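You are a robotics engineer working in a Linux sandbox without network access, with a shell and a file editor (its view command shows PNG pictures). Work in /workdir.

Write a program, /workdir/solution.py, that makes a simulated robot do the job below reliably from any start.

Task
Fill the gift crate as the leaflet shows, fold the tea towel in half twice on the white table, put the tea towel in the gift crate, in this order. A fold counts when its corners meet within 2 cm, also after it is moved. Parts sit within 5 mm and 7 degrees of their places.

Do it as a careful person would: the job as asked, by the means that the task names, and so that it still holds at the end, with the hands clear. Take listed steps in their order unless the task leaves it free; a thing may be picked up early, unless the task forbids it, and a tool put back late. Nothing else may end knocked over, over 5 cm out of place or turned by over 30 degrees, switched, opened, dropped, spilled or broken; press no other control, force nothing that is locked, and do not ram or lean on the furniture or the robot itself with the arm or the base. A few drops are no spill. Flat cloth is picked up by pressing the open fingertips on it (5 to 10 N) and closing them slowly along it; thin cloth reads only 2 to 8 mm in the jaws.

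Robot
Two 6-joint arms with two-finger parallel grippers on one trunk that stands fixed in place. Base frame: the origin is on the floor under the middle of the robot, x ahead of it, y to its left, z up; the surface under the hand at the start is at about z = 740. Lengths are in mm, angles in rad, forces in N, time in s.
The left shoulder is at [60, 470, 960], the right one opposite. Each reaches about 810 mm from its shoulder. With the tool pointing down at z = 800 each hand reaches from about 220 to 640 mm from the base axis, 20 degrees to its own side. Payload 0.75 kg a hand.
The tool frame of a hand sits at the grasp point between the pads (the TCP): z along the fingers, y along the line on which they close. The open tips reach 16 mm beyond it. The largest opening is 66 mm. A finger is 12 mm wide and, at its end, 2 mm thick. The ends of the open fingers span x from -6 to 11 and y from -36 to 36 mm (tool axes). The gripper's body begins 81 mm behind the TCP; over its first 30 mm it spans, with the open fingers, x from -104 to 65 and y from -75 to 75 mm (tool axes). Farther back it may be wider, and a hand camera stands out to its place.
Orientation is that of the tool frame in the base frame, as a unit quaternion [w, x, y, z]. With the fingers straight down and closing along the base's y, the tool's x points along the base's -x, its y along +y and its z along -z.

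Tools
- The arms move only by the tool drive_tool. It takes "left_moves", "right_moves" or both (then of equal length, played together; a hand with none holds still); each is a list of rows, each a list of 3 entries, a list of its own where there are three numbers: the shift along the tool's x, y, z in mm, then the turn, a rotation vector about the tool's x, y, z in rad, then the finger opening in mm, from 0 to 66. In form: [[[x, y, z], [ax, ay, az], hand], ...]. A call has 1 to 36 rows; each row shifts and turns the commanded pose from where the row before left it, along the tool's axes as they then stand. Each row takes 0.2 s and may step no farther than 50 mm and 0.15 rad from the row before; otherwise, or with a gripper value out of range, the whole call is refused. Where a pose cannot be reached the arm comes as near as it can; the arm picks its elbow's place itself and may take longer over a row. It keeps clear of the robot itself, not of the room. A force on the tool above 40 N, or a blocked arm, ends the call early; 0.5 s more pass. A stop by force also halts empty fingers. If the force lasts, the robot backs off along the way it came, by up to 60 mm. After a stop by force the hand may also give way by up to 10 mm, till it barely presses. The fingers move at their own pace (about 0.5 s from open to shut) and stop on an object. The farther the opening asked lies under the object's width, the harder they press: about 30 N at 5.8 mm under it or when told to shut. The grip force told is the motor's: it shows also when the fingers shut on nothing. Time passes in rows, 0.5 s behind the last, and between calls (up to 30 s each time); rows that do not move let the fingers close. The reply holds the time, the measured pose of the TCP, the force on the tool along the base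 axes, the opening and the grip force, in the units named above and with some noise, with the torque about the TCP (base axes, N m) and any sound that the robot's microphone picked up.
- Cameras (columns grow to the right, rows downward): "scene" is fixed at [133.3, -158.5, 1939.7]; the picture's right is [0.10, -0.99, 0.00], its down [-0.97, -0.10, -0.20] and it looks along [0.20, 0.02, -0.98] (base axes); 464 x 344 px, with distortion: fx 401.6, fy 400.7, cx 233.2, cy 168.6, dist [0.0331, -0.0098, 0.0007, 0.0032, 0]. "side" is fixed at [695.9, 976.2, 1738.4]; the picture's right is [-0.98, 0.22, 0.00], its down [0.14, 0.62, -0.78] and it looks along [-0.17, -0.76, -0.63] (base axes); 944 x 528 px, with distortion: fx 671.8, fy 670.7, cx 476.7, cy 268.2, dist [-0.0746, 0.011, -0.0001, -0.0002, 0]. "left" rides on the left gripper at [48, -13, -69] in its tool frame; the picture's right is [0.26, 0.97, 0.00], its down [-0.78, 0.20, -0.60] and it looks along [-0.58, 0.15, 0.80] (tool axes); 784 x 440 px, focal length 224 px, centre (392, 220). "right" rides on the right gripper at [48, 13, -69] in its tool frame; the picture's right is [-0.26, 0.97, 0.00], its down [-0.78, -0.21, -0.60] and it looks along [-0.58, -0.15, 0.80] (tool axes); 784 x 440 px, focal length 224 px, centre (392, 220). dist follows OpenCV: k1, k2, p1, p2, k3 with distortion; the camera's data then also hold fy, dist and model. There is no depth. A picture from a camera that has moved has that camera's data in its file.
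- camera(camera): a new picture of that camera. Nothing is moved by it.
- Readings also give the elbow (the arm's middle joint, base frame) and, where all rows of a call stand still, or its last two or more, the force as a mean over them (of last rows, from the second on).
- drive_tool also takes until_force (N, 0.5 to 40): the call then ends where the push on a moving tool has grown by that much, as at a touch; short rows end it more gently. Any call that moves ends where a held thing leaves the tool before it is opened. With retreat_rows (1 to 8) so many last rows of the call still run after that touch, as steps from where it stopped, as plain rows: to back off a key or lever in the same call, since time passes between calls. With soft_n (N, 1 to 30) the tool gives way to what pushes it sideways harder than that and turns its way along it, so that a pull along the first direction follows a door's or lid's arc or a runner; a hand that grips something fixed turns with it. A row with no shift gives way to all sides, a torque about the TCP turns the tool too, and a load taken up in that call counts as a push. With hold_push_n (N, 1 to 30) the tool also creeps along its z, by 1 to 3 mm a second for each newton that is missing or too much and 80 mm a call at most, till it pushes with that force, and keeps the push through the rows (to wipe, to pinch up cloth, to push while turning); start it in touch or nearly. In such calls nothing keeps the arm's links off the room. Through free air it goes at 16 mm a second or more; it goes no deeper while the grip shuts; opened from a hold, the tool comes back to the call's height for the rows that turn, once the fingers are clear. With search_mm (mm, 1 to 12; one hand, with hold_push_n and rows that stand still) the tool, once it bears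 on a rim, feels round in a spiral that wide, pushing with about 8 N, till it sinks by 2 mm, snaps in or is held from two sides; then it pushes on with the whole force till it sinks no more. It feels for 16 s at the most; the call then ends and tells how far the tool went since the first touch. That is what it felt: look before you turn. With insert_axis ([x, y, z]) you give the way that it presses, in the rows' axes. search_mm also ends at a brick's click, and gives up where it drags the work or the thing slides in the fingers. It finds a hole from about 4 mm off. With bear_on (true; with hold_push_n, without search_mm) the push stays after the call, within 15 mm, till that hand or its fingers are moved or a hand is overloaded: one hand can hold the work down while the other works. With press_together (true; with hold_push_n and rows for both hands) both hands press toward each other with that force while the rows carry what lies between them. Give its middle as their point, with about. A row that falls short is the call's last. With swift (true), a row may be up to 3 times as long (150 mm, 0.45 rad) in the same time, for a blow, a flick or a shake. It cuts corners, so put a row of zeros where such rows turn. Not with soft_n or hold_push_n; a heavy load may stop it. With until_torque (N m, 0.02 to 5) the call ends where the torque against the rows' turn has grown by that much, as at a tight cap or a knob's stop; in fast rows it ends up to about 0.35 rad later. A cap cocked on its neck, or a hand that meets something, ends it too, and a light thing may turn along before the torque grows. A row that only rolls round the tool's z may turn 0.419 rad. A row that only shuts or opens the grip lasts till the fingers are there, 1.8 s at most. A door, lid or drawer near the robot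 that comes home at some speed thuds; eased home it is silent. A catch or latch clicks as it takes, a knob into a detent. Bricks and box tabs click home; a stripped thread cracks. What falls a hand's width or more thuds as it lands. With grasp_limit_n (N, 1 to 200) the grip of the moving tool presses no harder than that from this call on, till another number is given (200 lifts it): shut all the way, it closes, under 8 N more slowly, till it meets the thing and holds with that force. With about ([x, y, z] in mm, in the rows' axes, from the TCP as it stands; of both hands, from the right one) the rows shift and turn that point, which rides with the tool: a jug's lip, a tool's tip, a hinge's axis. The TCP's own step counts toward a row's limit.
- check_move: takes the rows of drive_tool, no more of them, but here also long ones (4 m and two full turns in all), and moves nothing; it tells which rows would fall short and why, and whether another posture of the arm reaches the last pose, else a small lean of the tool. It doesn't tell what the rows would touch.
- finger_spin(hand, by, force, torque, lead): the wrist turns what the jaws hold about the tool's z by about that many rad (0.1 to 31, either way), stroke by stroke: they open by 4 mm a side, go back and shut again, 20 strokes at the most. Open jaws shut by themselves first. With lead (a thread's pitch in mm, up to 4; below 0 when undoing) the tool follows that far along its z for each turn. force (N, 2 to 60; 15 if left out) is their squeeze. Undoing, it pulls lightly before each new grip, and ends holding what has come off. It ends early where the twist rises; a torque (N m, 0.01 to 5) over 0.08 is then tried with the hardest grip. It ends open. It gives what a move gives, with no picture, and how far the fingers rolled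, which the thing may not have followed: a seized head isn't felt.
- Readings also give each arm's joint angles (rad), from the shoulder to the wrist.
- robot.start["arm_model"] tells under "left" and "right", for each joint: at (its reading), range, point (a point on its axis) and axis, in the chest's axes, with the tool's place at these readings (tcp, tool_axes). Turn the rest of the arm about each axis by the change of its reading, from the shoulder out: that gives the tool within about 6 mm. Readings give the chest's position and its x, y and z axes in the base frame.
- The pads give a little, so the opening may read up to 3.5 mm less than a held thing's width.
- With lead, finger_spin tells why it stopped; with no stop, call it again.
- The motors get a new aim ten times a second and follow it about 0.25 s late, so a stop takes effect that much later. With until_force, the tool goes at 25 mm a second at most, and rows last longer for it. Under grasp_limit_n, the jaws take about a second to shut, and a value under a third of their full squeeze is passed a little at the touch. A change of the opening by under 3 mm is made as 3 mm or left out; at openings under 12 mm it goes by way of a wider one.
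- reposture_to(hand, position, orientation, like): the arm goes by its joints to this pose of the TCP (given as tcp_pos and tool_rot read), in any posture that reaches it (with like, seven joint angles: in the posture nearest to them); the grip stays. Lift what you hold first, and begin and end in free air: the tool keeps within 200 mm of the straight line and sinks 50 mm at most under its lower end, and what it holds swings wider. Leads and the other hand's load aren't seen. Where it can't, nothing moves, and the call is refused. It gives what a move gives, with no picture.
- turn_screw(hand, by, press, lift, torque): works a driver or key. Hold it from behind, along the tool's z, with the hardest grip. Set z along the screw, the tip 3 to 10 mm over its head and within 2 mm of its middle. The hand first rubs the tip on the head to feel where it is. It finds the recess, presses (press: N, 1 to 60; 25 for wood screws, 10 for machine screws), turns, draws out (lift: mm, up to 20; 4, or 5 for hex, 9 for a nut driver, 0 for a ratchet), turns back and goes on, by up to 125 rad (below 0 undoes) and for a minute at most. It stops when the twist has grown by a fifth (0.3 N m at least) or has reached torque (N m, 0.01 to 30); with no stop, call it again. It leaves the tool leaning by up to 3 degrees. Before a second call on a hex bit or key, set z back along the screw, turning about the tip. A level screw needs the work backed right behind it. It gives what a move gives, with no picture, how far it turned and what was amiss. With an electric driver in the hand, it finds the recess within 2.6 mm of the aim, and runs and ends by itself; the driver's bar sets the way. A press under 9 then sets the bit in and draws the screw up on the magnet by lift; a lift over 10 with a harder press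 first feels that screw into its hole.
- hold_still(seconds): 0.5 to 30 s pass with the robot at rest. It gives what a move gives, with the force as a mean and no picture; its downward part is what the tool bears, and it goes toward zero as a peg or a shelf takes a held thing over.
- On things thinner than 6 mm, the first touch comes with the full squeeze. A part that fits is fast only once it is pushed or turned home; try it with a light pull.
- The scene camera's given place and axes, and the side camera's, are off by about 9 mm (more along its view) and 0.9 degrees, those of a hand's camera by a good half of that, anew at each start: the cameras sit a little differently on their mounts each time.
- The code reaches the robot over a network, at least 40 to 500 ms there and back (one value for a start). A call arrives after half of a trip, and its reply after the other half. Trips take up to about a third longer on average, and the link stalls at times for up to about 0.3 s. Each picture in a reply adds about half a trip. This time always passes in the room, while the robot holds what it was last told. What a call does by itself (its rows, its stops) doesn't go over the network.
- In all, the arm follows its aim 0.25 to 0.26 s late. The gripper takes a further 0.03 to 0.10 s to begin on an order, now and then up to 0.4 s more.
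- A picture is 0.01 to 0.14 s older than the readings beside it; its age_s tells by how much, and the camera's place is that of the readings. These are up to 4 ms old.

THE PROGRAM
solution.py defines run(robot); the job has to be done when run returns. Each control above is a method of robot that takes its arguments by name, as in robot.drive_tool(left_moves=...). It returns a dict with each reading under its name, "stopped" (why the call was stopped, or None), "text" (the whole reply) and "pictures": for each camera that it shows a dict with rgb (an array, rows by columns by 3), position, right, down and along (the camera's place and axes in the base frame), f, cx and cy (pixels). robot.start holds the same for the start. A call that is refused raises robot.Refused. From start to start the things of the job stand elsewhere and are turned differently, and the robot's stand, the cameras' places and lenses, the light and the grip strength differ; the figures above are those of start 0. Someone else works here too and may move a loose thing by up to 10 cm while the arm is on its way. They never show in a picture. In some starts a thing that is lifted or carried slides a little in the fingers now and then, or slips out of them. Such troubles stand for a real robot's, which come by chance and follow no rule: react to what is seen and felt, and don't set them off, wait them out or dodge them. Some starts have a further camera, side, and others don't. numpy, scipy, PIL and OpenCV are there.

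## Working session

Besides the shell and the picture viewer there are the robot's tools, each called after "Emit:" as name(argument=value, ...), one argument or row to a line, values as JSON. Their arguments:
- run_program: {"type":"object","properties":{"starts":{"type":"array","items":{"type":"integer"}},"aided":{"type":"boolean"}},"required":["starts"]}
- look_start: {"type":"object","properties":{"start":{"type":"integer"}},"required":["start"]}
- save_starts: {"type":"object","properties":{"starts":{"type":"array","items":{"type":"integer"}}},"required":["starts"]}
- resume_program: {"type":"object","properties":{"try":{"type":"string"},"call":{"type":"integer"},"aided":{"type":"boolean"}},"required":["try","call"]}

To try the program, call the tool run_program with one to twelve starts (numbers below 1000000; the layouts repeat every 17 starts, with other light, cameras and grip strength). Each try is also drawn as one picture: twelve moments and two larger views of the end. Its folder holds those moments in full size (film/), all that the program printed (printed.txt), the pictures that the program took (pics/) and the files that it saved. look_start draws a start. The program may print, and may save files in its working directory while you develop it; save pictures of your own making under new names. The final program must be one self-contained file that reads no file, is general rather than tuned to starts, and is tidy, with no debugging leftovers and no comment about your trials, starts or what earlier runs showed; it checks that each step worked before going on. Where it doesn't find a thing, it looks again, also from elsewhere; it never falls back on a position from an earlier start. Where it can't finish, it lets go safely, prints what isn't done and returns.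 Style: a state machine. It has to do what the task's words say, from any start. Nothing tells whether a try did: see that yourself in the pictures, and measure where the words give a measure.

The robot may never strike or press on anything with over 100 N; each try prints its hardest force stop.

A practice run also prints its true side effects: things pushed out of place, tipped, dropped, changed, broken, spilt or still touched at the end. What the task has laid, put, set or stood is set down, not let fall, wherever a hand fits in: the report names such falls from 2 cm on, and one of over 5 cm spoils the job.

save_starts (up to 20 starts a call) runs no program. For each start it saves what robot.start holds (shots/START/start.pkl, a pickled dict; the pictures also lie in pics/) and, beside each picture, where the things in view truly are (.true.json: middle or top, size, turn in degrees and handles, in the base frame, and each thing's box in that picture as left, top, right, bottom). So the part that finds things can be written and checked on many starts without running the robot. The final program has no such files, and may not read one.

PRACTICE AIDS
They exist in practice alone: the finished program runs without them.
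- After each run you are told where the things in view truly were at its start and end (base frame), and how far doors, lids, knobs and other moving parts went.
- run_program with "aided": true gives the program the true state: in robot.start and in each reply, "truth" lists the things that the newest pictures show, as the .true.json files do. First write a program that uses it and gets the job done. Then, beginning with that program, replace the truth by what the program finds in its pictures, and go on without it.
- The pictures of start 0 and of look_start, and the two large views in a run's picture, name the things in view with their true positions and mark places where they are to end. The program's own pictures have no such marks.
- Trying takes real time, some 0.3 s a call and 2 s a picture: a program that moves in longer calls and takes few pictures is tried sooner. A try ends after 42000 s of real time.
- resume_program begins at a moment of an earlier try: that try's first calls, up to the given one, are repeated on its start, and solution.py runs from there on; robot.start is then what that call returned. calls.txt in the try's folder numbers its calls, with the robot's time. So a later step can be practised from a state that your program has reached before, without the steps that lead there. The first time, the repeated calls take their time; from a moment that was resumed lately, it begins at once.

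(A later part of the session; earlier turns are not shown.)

```bash
cd /workdir && cat src/i_towel.py
```

```text
# --------------------------------------------------------------------------
# The tea towel. It is lifted by its corners so that its own weight straightens it.
# --------------------------------------------------------------------------

TOWEL_WIDTH, TOWEL_LENGTH = 300.0, 380.0
DIAGONAL = math.hypot(TOWEL_WIDTH, TOWEL_LENGTH)
NIP = vec(8, 0, 16.5)  # where the fingertips hold cloth, in the tool frame
PINCH, INSET = 30.0, 21.0  # the opening for a pinch, and how far from both edges of a corner it is made
CLOTH = 1.1  # the least opening that cloth gives

Corner = collections.namedtuple("Corner", "tip inward blunt", defaults=[0.0])


def tips(arm):
    return apply(arm.pose, NIP)


def tips_at(point, R):
    return pose(point - R @ NIP, R)


def crossing(lines):
    """The point nearest to some lines, each given by two points, and how far the farthest passes from it."""
    across = [np.eye(3) - np.outer(unit(b - a), unit(b - a)) for a, b in lines]
    point = np.linalg.lstsq(sum(across), sum(M @ a for M, (a, _) in zip(across, lines)), rcond=None)[0]
    return point, max(norm(M @ (point - a)) for M, (a, _) in zip(across, lines))


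def corner_of(points, outward):
    """The corner of a patch that lies farthest in a direction: the tightest right angle around it."""
    tip = points[(points @ outward).argmax()]
    close = points[np.linalg.norm(points - tip, axis=1) < 60] - tip
    wedges = []
    for angle in heading(-close.mean(0)) + np.linspace(-0.5, 0.5, 41):
        normals = np.array([toward(angle - math.pi / 4), toward(angle + math.pi / 4)])
        apex = (close @ normals.T).max(0) @ normals
        wedges.append((norm(apex) + 5 * norm(toward(angle) + unit(close.mean(0))), apex, -toward(angle)))
    _, apex, inward = cheapest(wedges)
    return Corner(at_height(tip + apex * min(1, 6 / (norm(apex) + 1e-6)), TABLE), inward, norm(apex))


def squared(left, right):
    """The two corners of an edge, each pointing as that edge demands."""
    along = unit(left.tip - right.tip)
    return [corner._replace(inward=unit(np.cross(along, UP) - side * along)) for corner, side in ((left, 1), (right, -1))]


def lie_flat(corners, width):
    """Whether the corners of an edge are sharp and as far apart as they should be."""
    return abs(norm(corners[0].tip - corners[1].tip) - width) < 22 and max(corner.blunt for corner in corners) < 19


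def glide(paths, goals, step):
    """Extend paths in step with each other: the fingertips go straight while the wrists turn evenly."""
    rows = math.ceil(max(norm(gap(path.end, goals[path.arm]) * (1, 1, 1, 150, 150, 150)) for path in paths) / step + 0.01)
    return [path.glide(goals[path.arm], NIP, rows) for path in paths]


class Hands:
    """The two hands as they deal with cloth."""

    def __init__(self, bench):
        self.bench = bench
        self.left, self.right = bench.arms
        self.yaws = {}  # for each hand that holds the towel, how it is turned

    def hold_poses(self, arm, point, yaw, before):
        """(cost, pose) for the ways to hold the fingertips at a point."""
        way = heading(point - arm.shoulder)
        for lean, to, turn in itertools.product(np.arange(0, 1.45, 0.12), (way, way - 0.5, way + 0.5, yaw), (0, -0.4, 0.4)):
            T = tips_at(point, downward(yaw + turn, lean, to))
            yield arm.strain(T) + abs(lean - 0.35) + 5 * abs(turn) + 2 * norm(gap(before, T)[3:]), T

    def pinch_poses(self, arm, point, yaws):
        """(cost, pose) for the ways to put both fingertips on the table around a point, best at one of the yaws."""
        for yaw, turn, lean in itertools.product(yaws, np.arange(-3, 4) * 0.2, np.arange(0.12, 1, 0.12)):
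            T = tips_at(at_height(point, TABLE + 2 + 3 * math.sin(lean)), downward(yaw + turn, lean))
            yield arm.strain(T) + arm.strain(shifted(T, 50 * UP)) / 3 + abs(lean - 0.4) + 8 * turn ** 2, T

    def choose(self, offers):
        """One pose from each arm's offers: the cheapest that keep clear of the room and of the other hand."""
        shape = hand(PINCH)
        obstacles = [(ROOM, pose(-20 * UP))] + self.bench.things()
        obstacles += [(shape, arm.pose) for arm in self.bench.arms if arm not in offers]
        ranked = [sorted((option for option in offer if option[0] < math.inf), key=lambda option: option[0])
                  for offer in offers.values()]
        clear = [itertools.islice((option for option in options if clearance(shape, option[1], obstacles, 13) > 12), 40)
                 for options in ranked]
        for choice in sorted(itertools.product(*clear), key=lambda choice: sum(cost for cost, _ in choice)):
            first, *others = poses = [T for _, T in choice]
            if clearance(shape, first, [(shape, T) for T in others]) > 24:
                return dict(zip(offers, poses))
        raise Trouble("the hands cannot get there")

    def play(self, *paths):
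        """Cloth that shifts in the fingers may stop a call, so go on for as long as they still feel it."""
        for _ in range(8):
            stopped = self.bench.run(*paths)
            if any(arm.width < CLOTH for arm in self.yaws):
                raise Trouble("it has left the fingers")
            if not stopped:
                return
            if "left the tool" not in stopped:
                break
        raise Trouble(stopped)

    def draw(self, *stops, step=28.0, rest=0):
        """Take the hands that hold the towel through stops, each a point for every such hand, the left first."""
        paths = [Path(arm) for arm in self.bench.arms if arm in self.yaws]
        for points in stops:
            begins = [apply(path.end, NIP) for path in paths]
            turns = [wrap(self.yaws[path.arm] - tool_yaw(path.end)) for path in paths]
            legs = math.ceil(max(*map(norm, np.subtract(points, begins) / 150), *map(abs, turns)) + 0.01)
            for left in np.linspace(1, 0, legs + 1)[1:]:
                goals = self.choose({path.arm: self.hold_poses(path.arm, point + left * (begin - point),
                                                               self.yaws[path.arm] - left * turn, path.end)
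                                     for path, point, begin, turn in zip(paths, points, begins, turns)})
                glide(paths, goals, step)
        self.play(*(path.wait(rest) for path in paths))
        dbg('  drew', [path.arm.width for path in paths], *[tips(path.arm).round() for path in paths], '|', *own())  # DEV

    def press_on(self, goals, depth, openings, slide=(0, 0, 0)):
        """Press the fingertips on the cloth, take the fingers slowly through some openings, and lift."""
        self.play(*glide([Path(arm) for arm in goals], {arm: shifted(T, 16 * UP) for arm, T in goals.items()}, 16))
        self.bench.settle(*goals, tries=1)
        [self.bench.look(arm) for arm in goals if arm in self.yaws]  # DEV
        self.yaws = {arm: yaw for arm, yaw in self.yaws.items() if arm not in goals}
        # A soft arm pushes straight down when it is sent down and back.
        paths = [Path(arm).line(T, 5).by(depth * (0.57 * unit(at_height(arm.shoulder - T[:3, 3], 0)) - UP), 5)
                 for arm, T in goals.items()]
        for path, opening in itertools.product(paths, openings):
            path.open(opening).by(np.divide(slide, len(openings)) - 0.1 * UP)
        with contextlib.suppress(Trouble):  # thick cloth may push back too hard
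            self.play(*paths)
        self.play(*(Path(arm).open(openings[-1]).wait(1) for arm in goals if abs(arm.width - openings[-1]) > 9))
        dbg('  pressed', *[(arm.width, (tips(arm) - apply(T, NIP)).round(), round(arm.force[2])) for arm, T in goals.items()], *own())  # DEV
        self.play(*(Path(arm).line(shifted(T, slide), 10).by(30 * UP, 10) for arm, T in goals.items()))

    def pinch(self, jobs, opening=PINCH, depth=7.0, slide=(0, 0, 0)):
        """Pinch the cloth up. `jobs` gives each arm a point and some yaws. Gives the poses of the pinches."""
        goals = self.choose({arm: self.pinch_poses(arm, *job) for arm, job in jobs.items()})
        dbg('  pinch', *[(arm.side, apply(T, NIP).round(), round(tool_yaw(T) / DEG), round(math.acos(-T[2, 2]) / DEG)) for arm, T in goals.items()])  # DEV
        for arm, T in reversed(goals.items()):
            self.bench.go(arm, shifted(T, 55 * UP), opening)
        self.press_on(goals, depth, [*np.arange(opening - 4, 13, -4), 0], slide)
        self.yaws.update({arm: tool_yaw(T) for arm, T in goals.items() if arm.width > CLOTH})
        [self.bench.look(arm) for arm in goals]; dbg('  lifted', [arm.width for arm in goals], *own())  # DEV
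        return goals

    def release(self, *arms):
        self.yaws = {arm: yaw for arm, yaw in self.yaws.items() if arm not in arms}
        away = {arm: unit(UP - 2 * arm.goal[:3, 2]) for arm in arms}
        self.play(*(Path(arm).open(PINCH).wait(1).by(24 * away[arm], 8).by(45 * away[arm], 25) for arm in arms))

    def stretch(self, most):
        """Move the hands apart until the cloth holds them back, or are `most` apart. Gives the length between them."""
        def apart(poses):
            return apply(poses[0], NIP) - apply(poses[1], NIP)
        lags = []
        while True:
            told = apart([arm.goal for arm in self.bench.arms])
            span = norm(apart([arm.pose for arm in self.bench.arms]))
            lags.append(norm(told) - span)
            if norm(told) > most - 5 or lags[-1] > min(lags) + 10:
                dbg('  stretch', span, np.round(lags), self.left.force, self.right.force, *own())  # DEV
                return span
            more = min(22, most - norm(told)) / 2
            self.play(*(Path(arm).by(arm.outward * more * unit(told)) for arm in self.bench.arms))

    def facing(self, arm, point, distance, aside, lean):
        """A pose with the fingertips some way before a point in the air, about `aside` from the arm's own way."""
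        offers = []
        for turn, more in itertools.product((0, -0.2, 0.2, -0.4, 0.4), (0, -0.15, 0.15, -0.3, 0.3)):
            way = heading(point - arm.shoulder) - arm.outward * aside + turn
            T = tips_at(point - distance * toward(way), downward(way, lean + more))
            offers.append((arm.strain(T) + 5 * abs(turn) + 5 * abs(more), T))
        return self.choose({arm: offers})[arm]

    def lowest_in(self, arm, guess):
        """The eye of a hand's camera, and the point beside a guess in whose line the towel's lowest corner hangs."""
        view = self.bench.look(arm)
        rows, columns = np.nonzero(self.bench.towel_pixels(view))
        points = view.on_plane(np.c_[columns, rows], guess, at_height(guess - view.eye, 0))
        points = points[np.linalg.norm((points - guess)[:, :2], axis=1) < 150]
        if len(points) < 100:
            raise Trouble("it does not hang from the hand")
        return view.eye, points[np.linalg.norm(points - points[points[:, 2].argmin()], axis=1) < 32].mean(0)

    def catch(self, holder, taker):
        """Take the lowest corner of the hanging towel, found from three sides. Tells whether that worked."""
        bench, sights = self.bench, []
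        point = at_height(tips(holder), TABLE + 170)
        for distance, rise, aside, lean in ((170, 30, 0, 0.8), (110, 40, -0.55, 0.8), (110, 40, 0.55, 0.8), (60, 0, 0.55, 1.2)):
            bench.go(taker, self.facing(taker, point + rise * UP, distance, aside, lean), OPEN)
            sights.append(self.lowest_in(taker, point))
            point, miss = crossing(sights[-3:]) if len(sights) > 1 else (sights[0][1], 0)
            if norm((point - tips(holder))[:2]) > 150 or point[2] < TABLE + 60:
                return False
        dbg('  lowest', point.round(), miss, 'true', (min(own(), key=lambda c: c[2]) - point).round())  # DEV
        T = backed(tips_at(point, taker.goal[:3, :3]), -12)
        if miss > 15 or taker.strain(T) == math.inf:
            return False
        self.play(Path(taker).line(T, 15))
        bench.settle(taker, within=3, tries=1)
        self.play(Path(taker).open(0).wait(1))
        bench.look(taker); dbg('  caught', taker.width, *own())  # DEV
        if taker.width < CLOTH:
            self.play(Path(taker).open(OPEN).line(backed(T, 80), 30))
            return False
        self.yaws[taker] = tool_yaw(T)
        return True


class Folder(Hands):
    def __init__(self, bench):
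        super().__init__(bench)
        self.site = None  # the middle of the line on which the corners are to lie, along the table's near edge
        self.swaps = self.flips = 0  # how often the towel has gone from hand to hand, and from end to end
        self.span = None  # the length of cloth between the hands
        self.corners = None  # the two near corners of the towel where it lies, the left first
        self.grips = {}  # for each hand that has pinched a flat corner, its pose in that corner's frame, and its opening

    def abreast(self, x, y, height, apart=None):
        return [self.site + (x, y + side * (apart or self.span) / 2, height) for side in (1, -1)]

    def farthest(self, x, y):
        """How far, up to x, both hands can go beyond the site."""
        x = min(x, 580 - self.site[0])
        while max(norm((point - arm.shoulder)[:2]) for arm, point in zip(self.bench.arms, self.abreast(x, y, 0))) > 700:
            x -= 10
        return x

    def patch(self, view):
        points = self.bench.towel_points(view)
        if len(points) < 300:
            raise Trouble("the towel is not to be seen")
        return points

    def corner_in(self, view, expected, reach=110.0):
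        """The corner that a view shows near an expected one, and whether all around its tip is in sight."""
        points = self.bench.towel_points(view, near(pose(expected.tip), reach + 12), 1.0)
        if len(points) < 300:
            return expected, False
        found = corner_of(points, -expected.inward)
        around = found.tip + [6 * toward(angle) for angle in range(6)]
        clear = view.shows(around).all() and abs(found.tip - expected.tip).max() < reach
        blur = 1.3 * norm(found.tip - view.eye) / view.focal[0]
        found = found._replace(tip=found.tip + blur * found.inward)
        dbg('  corner', view.arm and view.arm.side, clear, found.tip[:2].round(), round(heading(found.inward) / DEG), round(found.blunt), 'true', (min(own(), key=lambda c: norm(c - found.tip)) - found.tip).round())  # DEV
        return found, clear

    def find_corner(self, arm, corner, reach=110.0):
        """Look closely for the corner that is expected to lie like this one."""
        seen = corner
        for distance in (200, 300, 220):
            view = self.bench.peek(arm, seen.tip, distance, lean=0.2)
            seen, clear = self.corner_in(view, Corner(seen.tip, corner.inward), reach)
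            if clear:
                return seen
        raise Trouble("a corner is not to be seen")

    def make_room(self):
        """Choose where to fold, and move the empty block off that place."""
        bench = self.bench
        x = bench.edges[0] + 40
        fixed, loose = (ndimage.distance_transform_edt(bench.free_space(things)[FLOOR[:, 0, 0] > x - 35] > 0) * CELL
                        for things in (bench.things(bench.block), [(BLOCK, bench.block.pose)]))

        def margin(room, y):
            return room[:round(270 / CELL), abs(FLOOR[0, :, 1] - y) < TOWEL_WIDTH / 2].min()

        def cost(y):
            stretch = norm(self.right.shoulder[:2] - (x + TOWEL_LENGTH / 2, y - TOWEL_WIDTH / 2))
            return (abs(y - 100) / 150 + 4 * ramp(stretch, 640, 720) ** 2
                    + 6 * ramp(margin(fixed, y), 70, 10) ** 2 + 2 * ramp(margin(loose, y), 60, 25))
        y = min(range(30, 260, 10), key=cost)
        self.site = vec(x, y, TABLE)
        dbg('site', self.site, margin(fixed, y), margin(loose, y))  # DEV
        return State.MOVE_BLOCK if margin(loose, y) < 30 else State.LIFT_TOWEL

    def lift_towel(self):
        """Take the heap by the part that sticks out most."""
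        bench = self.bench
        bench.park()
        middle = self.patch(bench.look()).mean(0)
        arm = self.left if middle[1] > 0 else self.right
        self.swaps, self.flips, self.grips = 0, 0, {}
        for attempt in range(4):
            points = self.patch(bench.peek(arm, middle - 30 * EX, 330, lean=0.05))
            middle = points.mean(0)
            room = at_floor(bench.free_space(bench.things()), points)
            end = points[np.argmax(np.linalg.norm(points - middle, axis=1) + 3 * np.minimum(room, 25)
                                   - 0.3 * np.linalg.norm(points - arm.shoulder, axis=1))]
            inward = unit(points[np.linalg.norm(points - end, axis=1) < 50].mean(0) - end)
            bench.heap = None
            self.pinch({arm: (end + (26 + 8 * attempt) * inward, range(6))}, 40 + 8 * attempt, 4 + 2 * attempt)
            if self.yaws:
                self.draw([at_height(middle, TABLE + 220)], step=35)
                return State.TAKE_DIAGONAL
        raise Trouble("the fingers do not catch it")

    def take_diagonal(self):
        """Let the towel hang from one hand and take its lowest corner with the other, until they hold a diagonal."""
        bench = self.bench
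        (holder,) = self.yaws
        taker, x, y = bench.other(holder), 360 - self.site[0], 50 - self.site[1]
        self.yaws[holder] = -holder.outward
        self.draw([self.site + (x, y, DIAGONAL + 105)], step=35)
        self.swaps += 1
        if self.swaps > 5 or not any(self.catch(holder, taker) for _ in range(4)):
            raise Trouble("the fingers do not catch it")
        self.draw(self.abreast(x, y, 330, min(norm(tips(holder) - tips(taker)) - 25, DIAGONAL - 80)), step=35)
        self.span = self.stretch(DIAGONAL - 45) - 15
        if self.span > TOWEL_LENGTH - 10 and (taker is self.right or self.swaps > 1):
            return State.TAKE_EDGE
        slope = self.span / 2.2 * unit((0, 1, -holder.outward))
        self.draw([self.site + (x, y, 280) + side * slope for side in (1, -1)], step=35)
        self.release(holder)
        bench.withdraw(holder, vec(0, 120 * holder.outward, 40), 40)
        return State.TAKE_DIAGONAL

    def lay(self, y, hanging):
        """Let the towel down in front of the table and draw it over the edge, so that its end trails flat.

        Gives a view from above."""
        gap_x = max(-110, 180 - self.site[0])
        far = self.farthest(0.8 * hanging, y)
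        height = hanging * (math.sqrt(0.02 + 1.35 * (1 - far / hanging)) - 0.14)
        self.draw(self.abreast(0, y, hanging + 45), step=32)
        self.draw(self.abreast(gap_x, y, hanging + 40), step=14, rest=4)
        self.draw(self.abreast(gap_x, y, hanging - 45), step=20)
        self.bench.look()  # DEV
        self.draw(self.abreast(20, y, height), self.abreast(far, y, height), step=22)
        for _ in range(3):
            view = self.bench.look()
            lack = self.site[0] - np.percentile(self.patch(view)[:, 0], 0.2)
            dbg('  laid', far, height, lack)  # DEV
            if lack < 20 or height > hanging - 70:
                break
            height += min(lack, 45)
            self.draw(self.abreast(far, y, height), step=15)
        return view

    def lay_end(self, y, width, hanging):
        """Lay the lower end of the hanging towel down, and find its corners. Tells whether they lie flat."""
        view = self.lay(y, hanging)
        x = np.percentile(self.patch(view)[:, 0], 3) - self.site[0]
        seen = [self.corner_in(view, corner) for corner in squared(*(Corner(tip, EX) for tip in self.abreast(x, y, 0, width)))]
        self.corners = squared(*(corner for corner, _ in seen))
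        return lie_flat(self.corners, width)

    def take_edge(self):
        """Held along its diagonal, the towel trails its other two corners over the table. Pinch the right one."""
        y = self.span / 2 - 130
        points = self.patch(self.lay(y, TOWEL_WIDTH * TOWEL_LENGTH / DIAGONAL))
        inward = unit((1, 0.4, 0))
        peak = Corner(points[(points @ inward).argmin()], inward)
        self.draw([vec(tips(self.left)[0], self.site[1] + 175, TABLE + 45), tips(self.right)])
        self.release(self.left)
        for extra in (0, 6, 12):
            peak = self.find_corner(self.left, Corner(peak.tip, inward), 60)
            yaws = heading(peak.inward) + vec(-135, -45, 45, 135) * DEG
            self.pinch({self.left: (peak.tip + (INSET + extra / 2) * math.sqrt(2) * peak.inward, yaws)}, PINCH + extra)
            if self.left in self.yaws:
                break
        else:
            raise Trouble("the fingers do not catch it")
        self.yaws = {self.left: max(-1.6, self.yaws[self.left] - 0.8), self.right: 0.9}
        self.draw([at_height(tips(arm), TABLE + 200) for arm in self.bench.arms], self.abreast(100, 0, TOWEL_LENGTH, 205))
        self.span = self.stretch(TOWEL_WIDTH - 30) - 10
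        return State.SPREAD

    def spread(self):
        """Lay the towel's lower end down. Unless all four corners are fit for the fold, take it by that end next."""
        if self.lay_end(0, TOWEL_WIDTH, TOWEL_LENGTH - 15) and self.grips:
            return State.FIRST_FOLD
        far = self.farthest(240, 0)
        self.draw(self.abreast(far, 0, 70), self.abreast(far - 35, 0, 22))
        self.release(*self.bench.arms)
        self.flips += 1
        if self.flips > 4 or abs(norm(self.corners[0].tip - self.corners[1].tip) - TOWEL_WIDTH + 30) > 70:
            raise Trouble("it does not lie flat")
        return State.TAKE_END

    def take_corners(self, corners, yaws, opening=PINCH, depth=7.0):
        """Pinch the two corners of an edge, with a wider bite where that fails, and note how they are held."""
        for wide in (opening, opening + 6, opening + 12):
            inset = (INSET + (wide - PINCH) / 2) * math.sqrt(2)
            todo = {arm: corner for arm, corner in zip(self.bench.arms, corners) if arm not in self.yaws}
            goals = self.pinch({arm: (corner.tip + inset * corner.inward, [yaws[arm]]) for arm, corner in todo.items()}, wide, depth)
            for arm, corner in todo.items():
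                self.grips[arm] = inv(level(corner.tip, heading(corner.inward))) @ goals[arm], wide
            if len(self.yaws) == 2:
                self.span = norm(tips(self.left) - tips(self.right)) - 3
                return
            corners = [corner if arm in self.yaws else self.find_corner(arm, corner, 60)
                       for arm, corner in zip(self.bench.arms, corners)]
        raise Trouble("the fingers do not catch it")

    def meet_corners(self, corners):
        """Set the held corners down on these, and open the fingers under pressure, which smooths the pinches out."""
        wanted = {arm: level(corner.tip, heading(corner.inward)) @ self.grips[arm][0]
                  for arm, corner in zip(self.bench.arms, corners)}
        apart = apply(wanted[self.left], NIP) - apply(wanted[self.right], NIP)
        excess = max(0, norm(apart) - self.span - 5) / 2 * unit(apart)
        goals = self.choose({arm: self.pinch_poses(arm, apply(T, NIP) - arm.outward * excess, [tool_yaw(T)])
                             for arm, T in wanted.items()})
        dbg('  meet', *[(apply(T, NIP).round(), round(tool_yaw(T) / DEG), round(math.acos(-T[2, 2]) / DEG)) for arm, T in goals.items()], norm(excess))  # DEV
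        self.press_on(goals, 3.0, np.linspace(14, min(wide for _, wide in self.grips.values()) + 3, 5))
        self.play(*(Path(arm).line(backed(arm.goal, 50), 25) for arm in goals))
        [self.bench.look(arm) for arm in goals]; dbg('FOLDED', *own(), gaps())  # DEV

    def take_end(self):
        corners = squared(*map(self.find_corner, self.bench.arms, self.corners))
        across = heading(corners[0].tip - corners[1].tip)
        self.take_corners(corners, {self.left: across - math.pi, self.right: across})
        if not lie_flat(corners, TOWEL_WIDTH):
            self.grips = {}
        self.draw(self.abreast(90, 0, 250), self.abreast(80, 0, TOWEL_LENGTH + 10), step=32)
        return State.SPREAD

    def fold(self, width, length):
        """Bring the held corners onto those that lie, and check the size of what is left."""
        bench, hanging = self.bench, length / 2
        middle = (self.corners[0].tip + self.corners[1].tip) / 2 - self.site
        self.draw(self.abreast(self.farthest(middle[0] + 0.9 * hanging, middle[1]), middle[1], 0.6 * hanging),
                  self.abreast(middle[0] + 80, middle[1], 55), step=18)
        seen = [self.corner_in(bench.look(arm), corner, 22) for arm, corner in zip(bench.arms, self.corners)]
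        self.corners = squared(*(close if clear else rough for (close, clear), rough in zip(seen, self.corners)))
        self.meet_corners(self.corners)
        [bench.peek(arm, corner.tip, 130, lean=0.1) and bench.move(bench.aside(arm)) for arm, corner in zip(bench.arms[::-1], self.corners[::-1])]  # DEV
        bench.park()
        sides = sorted(cv2.minAreaRect(self.patch(bench.look())[:, :2].astype(np.float32))[1])
        dbg('  sides', sides)  # DEV
        if abs(np.subtract(sides, (hanging, width))).max() > 28:
            raise Trouble("the fold is not even")

    def first_fold(self):
        self.fold(TOWEL_WIDTH, TOWEL_LENGTH)
        return State.TURN_TOWEL

    def turn_towel(self):
        """Lift the folded towel by its right end, and give it a quarter turn in the air."""
        bench, (left, right) = self.bench, self.corners
        spine = Corner(right.tip + unit(left.inward + right.inward) * TOWEL_LENGTH / 2, -left.inward)
        across = heading(left.tip - right.tip)
        for opening, depth in ((40, 16), (50, 20), (50, 24)):
            right, spine = ends = squared(*(self.find_corner(self.right, corner) for corner in (right, spine)))
            self.take_corners(ends, {self.left: across - math.pi, self.right: across}, opening, depth)
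            self.draw([tips(self.left) + (25, 45, 45), tips(self.right)], step=15)
            below = bench.towel_points(bench.look(), near(pose(right.tip + 14 * right.inward), 12), 1.0)
            dbg('  left behind', len(below))  # DEV
            if len(below) < 150:
                break
            self.meet_corners(ends)
            bench.move(bench.aside(self.left))
        else:
            raise Trouble("the fingers catch only one layer")
        middle = (right.tip + spine.tip) / 2 + (0, 110, TOWEL_WIDTH + 25)
        half = self.span / 2 * unit(right.tip - spine.tip)
        for turn in (0, *[(math.pi / 2 - heading(half) % (2 * math.pi)) / 3] * 3):
            self.yaws, half = {arm: yaw + turn for arm, yaw in self.yaws.items()}, rot(turn * UP) @ half
            self.draw([middle + half, middle - half])
        return State.SECOND_FOLD

    def second_fold(self):
        y = max(-55, 20 - self.site[1])
        for _ in range(2):
            if self.lay_end(y, TOWEL_LENGTH / 2 - 6, TOWEL_WIDTH - 20):
                break
        self.fold(TOWEL_LENGTH / 2, TOWEL_WIDTH)
        return State.STOW

    def stow(self):
        """Take the folded towel by its spine, and draw it over the rim into the crate."""
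        bench, arm = self.bench, self.right
        away = unit(self.corners[0].inward + self.corners[1].inward)
        middle = (self.corners[0].tip + self.corners[1].tip) / 2 + TOWEL_WIDTH / 4 * away
        for depth in (2, 5, 8):
            points = self.patch(bench.peek(arm, middle - 40 * unit(at_height(middle - arm.shoulder, 0)), 300, lean=0.1))
            middle = points.mean(0)
            spine = middle + np.percentile((points - middle) @ away, 99.5) * away
            self.pinch({arm: (spine - 14 * away, [heading(away) + math.pi / 2])}, 46, depth, -16 * away)
            if self.yaws:
                break
        else:
            raise Trouble("the fingers do not catch it")
        self.draw([middle + 150 * UP], [middle + 230 * UP], step=22)
        self.yaws[arm] += wrap(heading(bench.crate[:3, 1]) - heading(away) + 1.2, math.pi) - 1.2
        bench.look(arm); bench.peek(self.left, middle + 140 * UP, 350, lean=1.0)  # DEV
        self.draw([apply(bench.crate, (0, -160, 230))], step=22, rest=3)
        self.draw(*([apply(bench.crate, (0, y, z))] for y, z in ((-160, 160), (-90, 130), (-20, 70), (22, 30))), step=16)
        bench.look(arm)  # DEV
        self.release(arm)
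        bench.peek(arm, apply(bench.crate, (0, -30, 0)), 260); dbg('STOWED', *apply(inv(bench.crate), own()).round(), gaps())  # DEV
        return State.INSPECT

    def rescue_towel(self):
        """Put down what the hands still hold, and begin anew."""
        self.yaws = {arm: yaw for arm, yaw in self.yaws.items() if arm.width > CLOTH}
        for arm in self.bench.arms:
            if arm not in self.yaws:
                self.release(arm)
                self.bench.move(self.bench.aside(arm))
        if self.yaws:
            apart = 140 if len(self.yaws) > 1 else 1
            self.draw(*(self.abreast(x, -30, z, apart)[:len(self.yaws)] for x, z in ((170, 400), (150, 250), (40, 45))))
            self.release(*self.yaws)
        return State.LIFT_TOWEL
```

```bash
cd /workdir && cat tmp/fake.py && cat src/j_job.py
```

```text
"dry run of the whole job against a kinematic stand-in (no pictures): tests planning and code paths"
exec(open('exp/v2.py').read()); exec(open('exp/dev.py').read())
import time,traceback,sys
LAY=pickle.load(open('tmp/lay.pkl','rb'));LF=pickle.load(open('tmp/leaf.pkl','rb'))
LF[1]=dict(centre=(779,146,873),yaw=-90);LF[10]=dict(centre=(737,65,873),yaw=-87)
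V='-v' in sys.argv
def dbg(*a):
    if a[0]=='TROUBLE': print('   ',[(x.name,x.lineno) for x in traceback.extract_tb(a[2].__traceback__)][1:4])
    if V or a[0] in ('TROUBLE','trail','site','set aside','block to','unreachable','HIT'): print('  ',*a)
def checkpoint(j): dbg('==',j.state.name)
gaps=seat_err=lambda *a:0
class F: pass
class RB:
    Refused=ValueError
    truth={}
    def camera(s,camera): pass
def go(s):
    global LOG,own
    LOG=r=RB();r.start,th=load(0);job=Job(r);b=job.bench;l=LAY[s];th=load(s)[1];r.truth={'tea towel':0};r.rows=0
    def run(*paths,**o):
        n=max(len(p.rows) for p in paths);r.rows+=n+4;worst=99
        for i in range(n):
            for p in paths:
                if not p.rows: continue
                a=p.arm;old=a.command;a.command,a.opening,a.aim,a.trim,a.play=p.rows[min(i,len(p.rows)-1)];a.joints=a.aim;a.reading=a.links(a.aim)[2]
                g=gap(old,a.command);assert norm(g[:3])<150 and norm(g[3:])<.45,g
                a.width=max(a.opening,r.w.get(a,2))
                c=clearance(hand(round(a.width)),a.pose,b.things(job.packer.part or b.block)+[(hand(round(b.other(a).width)),b.other(a).pose),(ROOM,pose(-12*UP))],5)
                worst=min(worst,c)
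                if c<0 and V: print('     hit',a.side,i,n,round(c),a.pose[:3,3].round(),[k for k,o in enumerate(b.things(job.packer.part or b.block)+[(hand(round(b.other(a).width)),b.other(a).pose)]) if clearance(hand(round(a.width)),a.pose,[o],5)<0])
        if worst<0: dbg('HIT',job.state.name,round(worst),job.packer.part and job.packer.part.name)
    r.w={};b.run=run
    def look(arm=None,alone=False):
        v=F();v.arm=arm;v.hidden=0;v.cover=lambda *a:0;return v
    b.look=look;b.check_load=b.look_at_crate=lambda *a:None
    ci=job.packer.close_in
    def close_in(arm,part,grip,*a): r.w[arm]=grip.width;return ci(arm,part,grip,*a)
    job.packer.close_in=close_in;job.packer.sight=lambda arm,part,belief:belief
    def cp(*a): r.w={};return True
    job.packer.seated=cp
    b.marks[CRATE]=b.survey.landmark(l['C']);b.block.pose=l['B'];t=LF[s];b.fixtures={HOLDER:l['H'],LEAFLET:level(at_height(t['centre'],740),(t['yaw']+90)*DEG)@pose((-96,0,0))}
    t=th['white table_top']['top'];b.edges=(t[0]-310,t[1]+445);c=np.array(th['tea towel']['corners']);c[:,2]=740;b.heap=Solid(np.vstack([c,(c+c.mean(0))/2+55*UP]))
    for p in b.parts: p.pose=l['B']@IN_BLOCK if p.name=='divider' else l['H']@IN_HOLDER[p.name] if p.name in IN_HOLDER else l[p.name]
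    f=job.folder
    def patch(v):
        n=job.state.name;S=f.site
        if n=='LIFT_TOWEL': return np.vstack([c,c*.9+.1*c.mean(0)])
        if n=='TAKE_EDGE': return np.array([S+(5,35,0),S+(5,140,0)])
        if n=='SPREAD' or n=='SECOND_FOLD' and f.yaws: return np.array([S+(5,0,0),S+(5,100,0)])
        return np.array([k.tip+d*EX for k in f.corners for d in (0,190 if n=='FIRST_FOLD' else 150)])
    f.patch=patch;b.towel_points=lambda *a,**k:np.zeros((1,3))
    def own(): return np.zeros((1,3))
    f.corner_in=lambda v,e:(e,True)
    f.lowest_in=lambda a,g:((a.pose@a.seat)[:3,3],tips(b.other(a))+(30,-20,-(380+10*(s%8))))
    job.state=State.NEXT_PART
    if '-t' in sys.argv:
        for p in b.parts: p.packed=True
    b.park();t0=time.time()
    try: job.run()
    except Exception: print(traceback.format_exc(limit=-3))
    print(s,job.state.name,'sim',r.rows//5,'cpu',round(time.time()-t0),flush=True)
for s in [int(a) for a in sys.argv[1:] if a[0]!='-'] or range(17): go(s)


# --------------------------------------------------------------------------
# The state machine
# --------------------------------------------------------------------------

class Job:
    def __init__(self, robot):
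        self.bench = Bench(robot)
        self.packer, self.folder = Packer(self.bench), Folder(self.bench)
        self.state = State.SURVEY
        self.mishaps = collections.Counter()
        self.block_place = None  # where the slotted block belongs while it stands aside
        self.stowed = False

    def steps(self):
        """For each state, its step and the state that follows a mishap in it."""
        packer, folder = self.packer, self.folder
        return {
            State.SURVEY: (packer.survey, State.SURVEY),
            State.NEXT_PART: (packer.next_part, State.RESCUE_PART),
            State.FIND_PART: (packer.find_part, State.RESCUE_PART),
            State.PICK: (packer.pick, State.RESCUE_PART),
            State.CARRY: (packer.carry, State.RESCUE_PART),
            State.HAND_OVER: (packer.hand_over, State.RESCUE_PART),
            State.SET_ASIDE: (packer.set_aside, State.RESCUE_PART),
            State.PLACE: (packer.place, State.RESCUE_PART),
            State.CHECK_PART: (packer.check_part, State.RESCUE_PART),
            State.RESCUE_PART: (packer.rescue_part, State.RESCUE_PART),
            State.MAKE_ROOM: (folder.make_room, State.GIVE_UP),
            State.MOVE_BLOCK: (self.move_block, State.RESCUE_BLOCK),
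            State.LIFT_TOWEL: (folder.lift_towel, State.RESCUE_TOWEL),
            State.TAKE_DIAGONAL: (folder.take_diagonal, State.RESCUE_TOWEL),
            State.TAKE_EDGE: (folder.take_edge, State.RESCUE_TOWEL),
            State.SPREAD: (folder.spread, State.RESCUE_TOWEL),
            State.TAKE_END: (folder.take_end, State.RESCUE_TOWEL),
            State.FIRST_FOLD: (folder.first_fold, State.RESCUE_TOWEL),
            State.TURN_TOWEL: (folder.turn_towel, State.RESCUE_TOWEL),
            State.SECOND_FOLD: (folder.second_fold, State.RESCUE_TOWEL),
            State.STOW: (folder.stow, State.RESCUE_TOWEL),
            State.RESCUE_TOWEL: (folder.rescue_towel, State.RESCUE_TOWEL),
            State.INSPECT: (self.inspect, State.RESCUE_TOWEL),
            State.RETURN_BLOCK: (self.return_block, State.RESCUE_BLOCK),
            State.RESCUE_BLOCK: (self.rescue_block, State.RESCUE_BLOCK),
        }

    def shift_block(self, places):
        """Carry the block to the first of these places that the left hand can reach."""
        bench, block = self.bench, self.bench.block
        ways = self.packer.ways(bench.left, block, block.pose)
        for place in places:
            for _, grip, T in ways:
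                aside = access(bench.left, block, place, grip, grip.wide, bench.obstacles(block))[1]
                if aside is not None:
                    dbg('block to', aside[:3, 3])  # DEV
                    self.packer.take(block, bench.left, grip, T)
                    self.packer.put_down(block, aside)
                    return

    def move_block(self):
        block = self.bench.block
        self.block_place = block.pose if self.block_place is None else self.block_place
        reserved = Solid(box((-40, -180, 0), (280, 190, 10)) + self.folder.site)
        self.shift_block(self.packer.free_places(block, pose(R=block.pose[:3, :3]), block.pose[:3, 3], reserved))
        return State.LIFT_TOWEL

    def return_block(self):
        if self.block_place is not None:
            self.shift_block([self.block_place])
        self.bench.park()
        return State.DONE

    def rescue_block(self):
        bench, block = self.bench, self.bench.block
        if block.arm is not None and block.grip.fits(block.arm.width):
            self.packer.put_down(block, standing(block.arm.pose @ block.in_hand))
        self.packer.get_clear(block)
        block.pose = standing(bench.search(find_block, bench.left, block.last)[1].pose)
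        return State.RETURN_BLOCK if self.stowed else State.MOVE_BLOCK

    def inspect(self):
        """See that the towel lies within the crate."""
        bench = self.bench
        bench.park()
        points = apply(inv(bench.crate), bench.towel_points(bench.look(), z=TABLE + 20))
        dbg('inspect', len(points), points.min(0), points.max(0), [seat_err(p) for p in bench.parts])  # DEV
        self.stowed = True
        return State.RETURN_BLOCK

    def give_up(self, reason):
        """Set down what the hands hold, and tell what is left to do."""
        bench, packer = self.bench, self.packer
        for part in filter(None, map(bench.load, bench.arms)):
            with contextlib.suppress(Trouble):
                packer.put_away(part)
        with contextlib.suppress(Trouble):
            if self.folder.yaws:
                self.folder.rescue_towel()
            bench.park()
        undone = [f"the {part.name} is not in its place" for part in bench.parts if not part.packed]
        undone += ["the slotted block is not back in its place" if self.stowed else "the towel is not folded and in the crate"]
        print(f"Stopped, because {reason}. Not done: {'; '.join(undone)}.")

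    def run(self):
        while self.state is not State.DONE:
            step, fallback = self.steps()[self.state]
            checkpoint(self)  # DEV
            try:
                self.state = step()
            except (Trouble, self.bench.robot.Refused) as trouble:
                dbg('TROUBLE', self.state.name, trouble); [self.bench.look(a) for a in (*self.bench.arms, None)]  # DEV
                self.mishaps[fallback, self.packer.part] += 1
                self.mishaps[fallback, self.packer.part] += 2 * (fallback is State.RESCUE_TOWEL)  # DEV
                if fallback is State.GIVE_UP or self.mishaps[fallback, self.packer.part] > 5:
                    self.give_up(f"in step {self.state.name} {trouble}")
                    return
                self.state = fallback
        print("The crate is filled, and the folded towel lies in it.")


def run(robot):
    Job(robot).run()
```

```bash
cd /workdir && cat src/a_geom.py src/c_arm.py
```

```text
import collections
import contextlib
import copy
import enum
import functools
import itertools
import math
import re

import cv2
import numpy as np
from scipy import ndimage
from scipy.optimize import least_squares
from scipy.spatial import ConvexHull
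from scipy.spatial.transform import Rotation

cv2.setNumThreads(1)

# --------------------------------------------------------------------------
# Geometry. Poses are 4x4 matrices, lengths mm, angles rad.
# --------------------------------------------------------------------------

DEG = math.pi / 180
EX, EY, UP = np.eye(3)
TOOL_DOWN = np.diag([-1.0, 1.0, -1.0])


def vec(*v):
    return np.array(v, float)


def norm(v):
    return float(np.linalg.norm(v))


def unit(v):
    v = np.asarray(v, float)
    return v / (np.linalg.norm(v, axis=-1, keepdims=True) + 1e-12)


def wrap(angle, period=2 * math.pi):
    return (angle + period / 2) % period - period / 2


def ramp(x, zero, one):
    return np.clip((x - zero) / (one - zero), 0, 1)


def heading(v):
    return math.atan2(v[1], v[0])


def toward(angle):
    return vec(math.cos(angle), math.sin(angle), 0)


def at_height(p, z):
    return vec(p[0], p[1], z)


def rot(v):
    return cv2.Rodrigues(np.asarray(v, float))[0]


def rotvec(R):
    return Rotation.from_matrix(R).as_rotvec()


def pose(p=(0, 0, 0), R=np.eye(3)):
    T = np.eye(4)
    T[:3, :3], T[:3, 3] = R, p
    return T


def level(p, yaw=0.0):
    return pose(p, rot(yaw * UP))


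def twist(x):
    return pose(x[:3], rot(x[3:6]))


def inv(T):
    return pose(-T[:3, :3].T @ T[:3, 3], T[:3, :3].T)


def apply(T, points):
    return np.asarray(points, float) @ T[:3, :3].T + T[:3, 3]


def shifted(T, d):
    return pose(T[:3, 3] + d, T[:3, :3])


def nudged(T, x):
    """T shifted by x[:3] and turned about its own origin by x[3:], both in base axes."""
    return pose(T[:3, 3] + x[:3], rot(x[3:6]) @ T[:3, :3])


def gap(A, B):
    """The nudge that takes A to B."""
    return np.r_[B[:3, 3] - A[:3, 3], rotvec(B[:3, :3] @ A[:3, :3].T)]


def downward(yaw, lean=0.0, lean_to=None):
    """Tool axes: fingers down, camera looking toward yaw, tips leaning toward lean_to."""
    lean_to = yaw if lean_to is None else lean_to
    return rot(-lean * toward(lean_to + math.pi / 2)) @ rot(yaw * UP) @ TOOL_DOWN


def tool_yaw(T):
    """The yaw that `downward` takes to give these axes."""
    R = T[:3, :3] @ TOOL_DOWN
    return math.atan2(R[1, 0] - R[0, 1], R[0, 0] + R[1, 1])


def box(lo, hi):
    return np.array(list(itertools.product(*zip(lo, hi))), float)


def cylinder(radius, low, high, sides=16):
    ring = [radius * (1 + 3.3 / sides ** 2) * toward(2 * math.pi * i / sides) for i in range(sides)]
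    return np.array([p + z * UP for z in (low, high) for p in ring])


def ellipsoid(radii, height):
    rings = [cylinder(math.cos(a), math.sin(a), -math.sin(a), 12) for a in vec(11, 33, 55, 77) * DEG]
    return np.vstack(rings) * radii + height * UP


def pieces(a, b, length):
    """The line from a to b cut into short edges, as an array (n, 2, 3)."""
    a, b = np.asarray(a, float), np.asarray(b, float)
    p = np.linspace(a, b, max(1, round(norm(b - a) / length)) + 1)
    return np.stack([p[:-1], p[1:]], 1)


class Solid:
    """Convex parts, each given by its corners."""

    def __init__(self, *parts):
        self.parts = [np.asarray(part, float) for part in parts]
        self.planes, self.ridges, self.flanks = [], [], []
        for part in self.parts:
            hull = ConvexHull(part)
            bends = [(i, j, k) for (i, k), j in np.ndenumerate(hull.neighbors)
                     if i < j and hull.equations[i, :3] @ hull.equations[j, :3] < 0.9999]
            self.planes.append(np.unique(hull.equations.round(4), axis=0))
            self.ridges.append(np.array([part[np.delete(hull.simplices[i], k)] for i, _, k in bends]))
            self.flanks.append(np.array([hull.equations[[i, j]] for i, j, _ in bends]))
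        points = np.vstack(self.parts + [pieces(a, b, max(9, norm(b - a) / 30))[:, 0] for a, b in np.concatenate(self.ridges)])
        self.points = points[np.unique((points / 4).round(), axis=0, return_index=True)[1]]
        self.low, self.high = points.min(0), points.max(0)

    def silhouette(self, index, eye):
        """The edges that bound a part as seen from the eye, each with the part on its left."""
        facing = self.flanks[index] @ np.r_[eye, 1] > 0
        edges = self.ridges[index][facing[:, 0] != facing[:, 1]]
        side = np.cross(edges[:, 0] - eye, edges[:, 1] - eye) @ (self.parts[index].mean(0) - eye)
        return np.where(side[:, None, None] < 0, edges, edges[:, ::-1])

    def distance(self, points, far):
        """How near some points come, up to `far`; below zero where they are inside."""
        points = points[((points > self.low - abs(far)) & (points < self.high + abs(far))).all(1)]
        if not len(points):
            return far
        return min(far, *((planes[:, :3] @ points.T + planes[:, 3:]).max(0).min() for planes in self.planes))


def clearance(solid, T, others, far=30.0):
    """The gap between a solid at T and other solids with their poses, up to `far`."""
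    for other, place in others:
        relative = inv(place) @ T
        points = apply(relative, solid.points)
        if (points.min(0) < other.high + abs(far)).all() and (points.max(0) > other.low - abs(far)).all():
            far = solid.distance(apply(inv(relative), other.points), other.distance(points, far))
    return far


# --------------------------------------------------------------------------
# The arms: kinematics, shape, and the error between reading and true pose
# --------------------------------------------------------------------------

OPEN = 66.0
TIP = vec(3, 0, 16)  # middle of the fingertips in the tool frame
FLANGE = np.array([[0.0, 0, 1], [0, 1, 0], [-1, 0, 0]])

# One finger in the tool frame, y counted from its pad: straight edges and convex parts.
FINGER_EDGES = [((-2.1, 0.33, 14.7), (-23.6, 6.3, -44.7)), ((7.0, 0.1, 17.95), (-0.2, 0.0, 17.7)),
                ((14.9, 14.75, -12.0), (8.9, 2.35, 17.2)), ((8.0, 2.2, -21.9), (11.3, 4.2, -39.6)),
                ((11.5, 5.9, -50.95), (2.0, 6.2, -50.75))]
FINGER_PARTS = [
    [(8, 0, 18), (-1, 0, 18), (9, 2, 17), (-1, 2, 17), (15, 15, -12), (-12, 15, -12),
     (19, 4, -37), (20, 24, -37), (-26, 7, -50), (-26, 25, -50)],
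    [(x, y, z) for x, z in ((20, -36), (28, -44), (30, -50), (19, -80), (-26, -50), (-26, -80)) for y in (5, 27)]]
# The rest of the hand: rail, housing, camera and wrist.
PALM_PARTS = [box((-32, -75, -111), (24, 75, -81)),
              [(x, y, z) for x, z in ((-104, -97), (-114, -119), (-68, -138), (-32, -134), (-32, -108))
               for y in (-25, 25)],
              box((24, -22, -92), (65, 22, -68)), box((-38, -38, -220), (38, 38, -111))]

# Joint zeros, place and tilt of the arm's foot, and the camera's seat: how far each may be off.
ARM_SPREAD = np.r_[vec(0.8, 0.7, 0.7, 2.5, 1.8, 2.5) * DEG, 7, 7, 7, vec(0.15, 0.15) * DEG,
                   3.5, 3.5, 3.5, vec(0.35, 0.35, 0.35) * DEG]
# How far each joint trails its command, and what a stretched arm adds to that.
FRICTION = vec(2.4, 4.0, 6.6, 3.0, 4.0, 1.8) / 1000
STRETCH_FRICTION = vec(0, 9.7, 0, 0, 0, 0) / 1000
STRETCH_SAG = vec(0, 17, 11, 0, 0, 0) / 1000


class Arm:
    def __init__(self, side, start):
        model = start["arm_model"][side]
        self.side = side
        self.outward = 1 if side == "left" else -1
        self.signs = vec(-self.outward, 1, 1, -self.outward, 1, -self.outward)
        points = np.array(model["point"])
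        self.shoulder = points[1] + start["chest position"]
        self.upper, self.fore = norm(points[3] - points[1]), norm(points[5] - points[3])
        self.length = norm(model["tcp"] - points[5])
        self.limits = np.delete(np.array(model["range"]), 2, 0)
        at = np.delete(model["at"], 2) * self.signs
        elbow = points[3] - points[1]
        self.crook = math.atan2(elbow @ toward(at[0]), elbow[2]) - at[1]
        self.error = np.zeros(len(ARM_SPREAD))
        self.read(start)
        self.seat = inv(self.reading) @ camera_pose(start["pictures"][side])
        self.opening = min(self.width, OPEN)
        self.rest()

    def rest(self):
        """Take it that the arm is told to stay where it is."""
        self.command, self.aim = self.reading, self.solve(self.reading)
        self.trim, self.play = np.zeros(6), np.zeros(6)

    def read(self, reply):
        w, x, y, z = reply[self.side + "_tool_rot"]
        self.reading = pose(reply[self.side + "_tcp_pos"], Rotation.from_quat([x, y, z, w]).as_matrix())
        self.joints = np.delete(reply[self.side + "_joint angles"], 2) * self.signs
        self.force = np.array(reply[self.side + "_force"])
        self.width = reply[self.side + "_width"]

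    def links(self, q):
        """Elbow, wrist and tool pose for joint angles."""
        R = rot(q[0] * UP)
        elbow = self.shoulder + R @ rot((q[1] + self.crook) * EY)[:, 2] * self.upper
        R = R @ rot((q[1] + q[2] - math.pi / 2) * EY)
        wrist = elbow + R[:, 0] * self.fore
        R = R @ rot(q[3] * EX) @ rot(q[4] * EY)
        return elbow, wrist, pose(wrist + R[:, 0] * self.length, R @ rot(q[5] * EX) @ FLANGE)

    def solve(self, T):
        """Joint angles for a tool pose as it is read, or for the nearest one in reach."""
        w = T[:3, 3] - T[:3, 2] * self.length - self.shoulder
        d, rise = min(max(norm(w), 100), self.upper + self.fore - 1), math.asin(w[2] / norm(w))
        lift = rise + math.acos((self.upper ** 2 + d * d - self.fore ** 2) / (2 * self.upper * d))
        pitch = math.acos((self.fore ** 2 + d * d - self.upper ** 2) / (2 * self.fore * d)) - rise
        M = (rot(heading(w) * UP) @ rot(pitch * EY)).T @ T[:3, :3] @ FLANGE.T
        return vec(heading(w), math.pi / 2 - lift - self.crook, pitch + lift + self.crook,
                   math.atan2(M[1, 0], -M[2, 0]), math.acos(min(1, M[0, 0])), math.atan2(M[0, 1], M[0, 2]))

    def foot(self, error):
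        return pose(self.shoulder) @ twist(np.r_[error[6:11], 0]) @ pose(-self.shoulder)

    def deviation(self, q, error):
        """The motion that takes the pose read at these joint angles to the true one."""
        return self.foot(error) @ self.links(q + error[:6])[2] @ inv(self.links(q)[2])

    def joints_for(self, T):
        """The joint readings with which the tool is truly at T."""
        return self.solve(inv(self.foot(self.error)) @ T) - self.error[:6]

    def pose_at(self, q):
        return self.foot(self.error) @ self.links(q + self.error[:6])[2]

    def strain(self, T):
        """How awkward it is to hold the tool at T; infinite where it is out of easy reach."""
        spare = self.upper + self.fore - norm(T[:3, 3] - T[:3, 2] * self.length - self.shoulder - self.error[6:9])
        if not 8 < spare < 470:
            return math.inf
        q = self.joints_for(T)
        if q[4] < 0.22 or (q < self.limits[:, 0] + 0.04).any() or (q > self.limits[:, 1] - 0.04).any():
            return math.inf
        return 3 * ramp(spare, 90, 8) ** 2 + 2 * ramp(q[4], 0.7, 0.22) ** 2 + (q[3] / 2) ** 2 + (q[5] / 3) ** 4

    def between(self, A, B, step, eased=False):
        """Poses after A up to B, about `step` mm apart, with the joints turning evenly and no hump on the way."""
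        q0, q1 = self.joints_for(A), self.joints_for(B)

        def at(s):
            T = self.pose_at(q0 + (q1 - q0) * s)
            return shifted(T, (A[2, 3] + (B[2, 3] - A[2, 3]) * s - T[2, 3]) * UP)
        track = [at(s) for s in np.linspace(0, 1, 7)]
        effort = 6 * max(max(norm(g[:3]), 300 * norm(g[3:])) for g in map(gap, track, track[1:]))
        pace = np.ones(math.ceil(effort / step + 0.01))
        pace = np.r_[0.4, pace, 0.4] if eased else pace
        return [at(s) for s in pace.cumsum() / pace.sum()]

    @property
    def pose(self):
        return self.deviation(self.joints, self.error) @ self.reading

    @property
    def goal(self):
        """The true pose that the arm was last sent to."""
        return self.pose_at(self.aim)

    @property
    def camera(self):
        return nudged(self.seat, self.error[11:])

    def parts(self):
        """Convex parts of the whole arm as it stands."""
        elbow, wrist, _ = self.links(self.joints)
        cube, T = box((-36,) * 3, (36,) * 3), self.pose
        return ([apply(T, part) for part in fingers(FINGER_PARTS, self.width) + PALM_PARTS]
                + [np.vstack([elbow + cube, end + cube]) for end in (wrist, self.shoulder)])


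def fingers(shapes, width):
    """Shapes of one finger, placed for both fingers at an opening."""
    return [(np.array(shape) + EY * width / 2) * (1, side, 1) for side in (-1, 1) for shape in shapes]


@functools.lru_cache(None)
def hand(opening):
    return Solid(*fingers(FINGER_PARTS, opening), *PALM_PARTS)


class Path:
    """Rows for one arm, given as true poses. Each joint is led by as much as its friction holds it back."""

    def __init__(self, arm):
        self.arm, self.rows = arm, []
        self.end, self.opening = arm.goal, arm.opening
        self.trim, self.play, self.wanted = arm.trim, arm.play, arm.aim + arm.trim

    def add(self, T):
        arm = self.arm
        aim = arm.joints_for(T)
        self.play = np.clip(self.play + (aim + self.trim - self.wanted) / 0.0008, -1, 1)
        self.end, self.wanted = T, aim + self.trim
        stretch = norm((T[:3, 3] - 100 * T[:3, 2] - arm.shoulder)[:2]) / 500
        lead = self.play * (FRICTION + stretch * STRETCH_FRICTION) - stretch * STRETCH_SAG
        self.rows.append((arm.links(self.wanted + lead)[2], self.opening, aim, self.trim, self.play))
        return self

    def correct(self, gain=1.0, height=True):
        """Make up for what the arm stands off its goal; with height false, only sideways."""
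        arm = self.arm
        goal = arm.goal if height else pose(at_height(arm.goal[:3, 3], arm.pose[2, 3]), arm.goal[:3, :3])
        self.trim = np.clip(self.trim + gain * (arm.joints_for(goal) - arm.joints_for(arm.pose)), -0.05, 0.05)
        return self

    def open(self, opening):
        """Set the opening for the rows that follow."""
        self.opening = float(np.clip(opening, 0, OPEN))
        return self

    def wait(self, rows):
        for _ in range(rows):
            self.add(self.end)
        return self

    def line(self, T, step=40.0, rows=None):
        """Straight to T, at most `step` mm a row. A correction fades on the way."""
        first, way = self.end, gap(self.end, T)
        rows = rows or math.ceil(max(norm(way[:3]) / step, norm(way[3:]) / min(0.13, step / 150), 1))
        for i in range(rows):
            self.trim = self.trim * (1 - 0.8 * ramp(norm(way[:3]), 70, 130)) ** (1 / rows)
            self.add(nudged(first, way * (i + 1) / rows))
        return self

    def glide(self, T, point, rows):
        """To T with a point of the tool going straight, and the joints turning about evenly."""
        q0, q1, begin, end = *map(self.arm.joints_for, (self.end, T)), apply(self.end, point), apply(T, point)
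        for s in np.arange(1, rows + 1) / rows:
            turned = self.arm.pose_at(q0 + (q1 - q0) * s)
            self.trim = self.trim * (1 - 0.8 * ramp(norm(end - begin), 70, 130)) ** (1 / rows)
            self.add(shifted(turned, begin + (end - begin) * s - apply(turned, point)))
        return self

    def by(self, d, step=40.0):
        return self.line(shifted(self.end, d), step)

    def swing(self, T, step=100.0):
        """To T with all joints turning evenly."""
        track, trim = self.arm.between(self.end, T, step, eased=True), self.trim
        for i, place in enumerate(track, 1):
            self.trim = trim * (1 - i / len(track))
            self.add(place)
        return self
```

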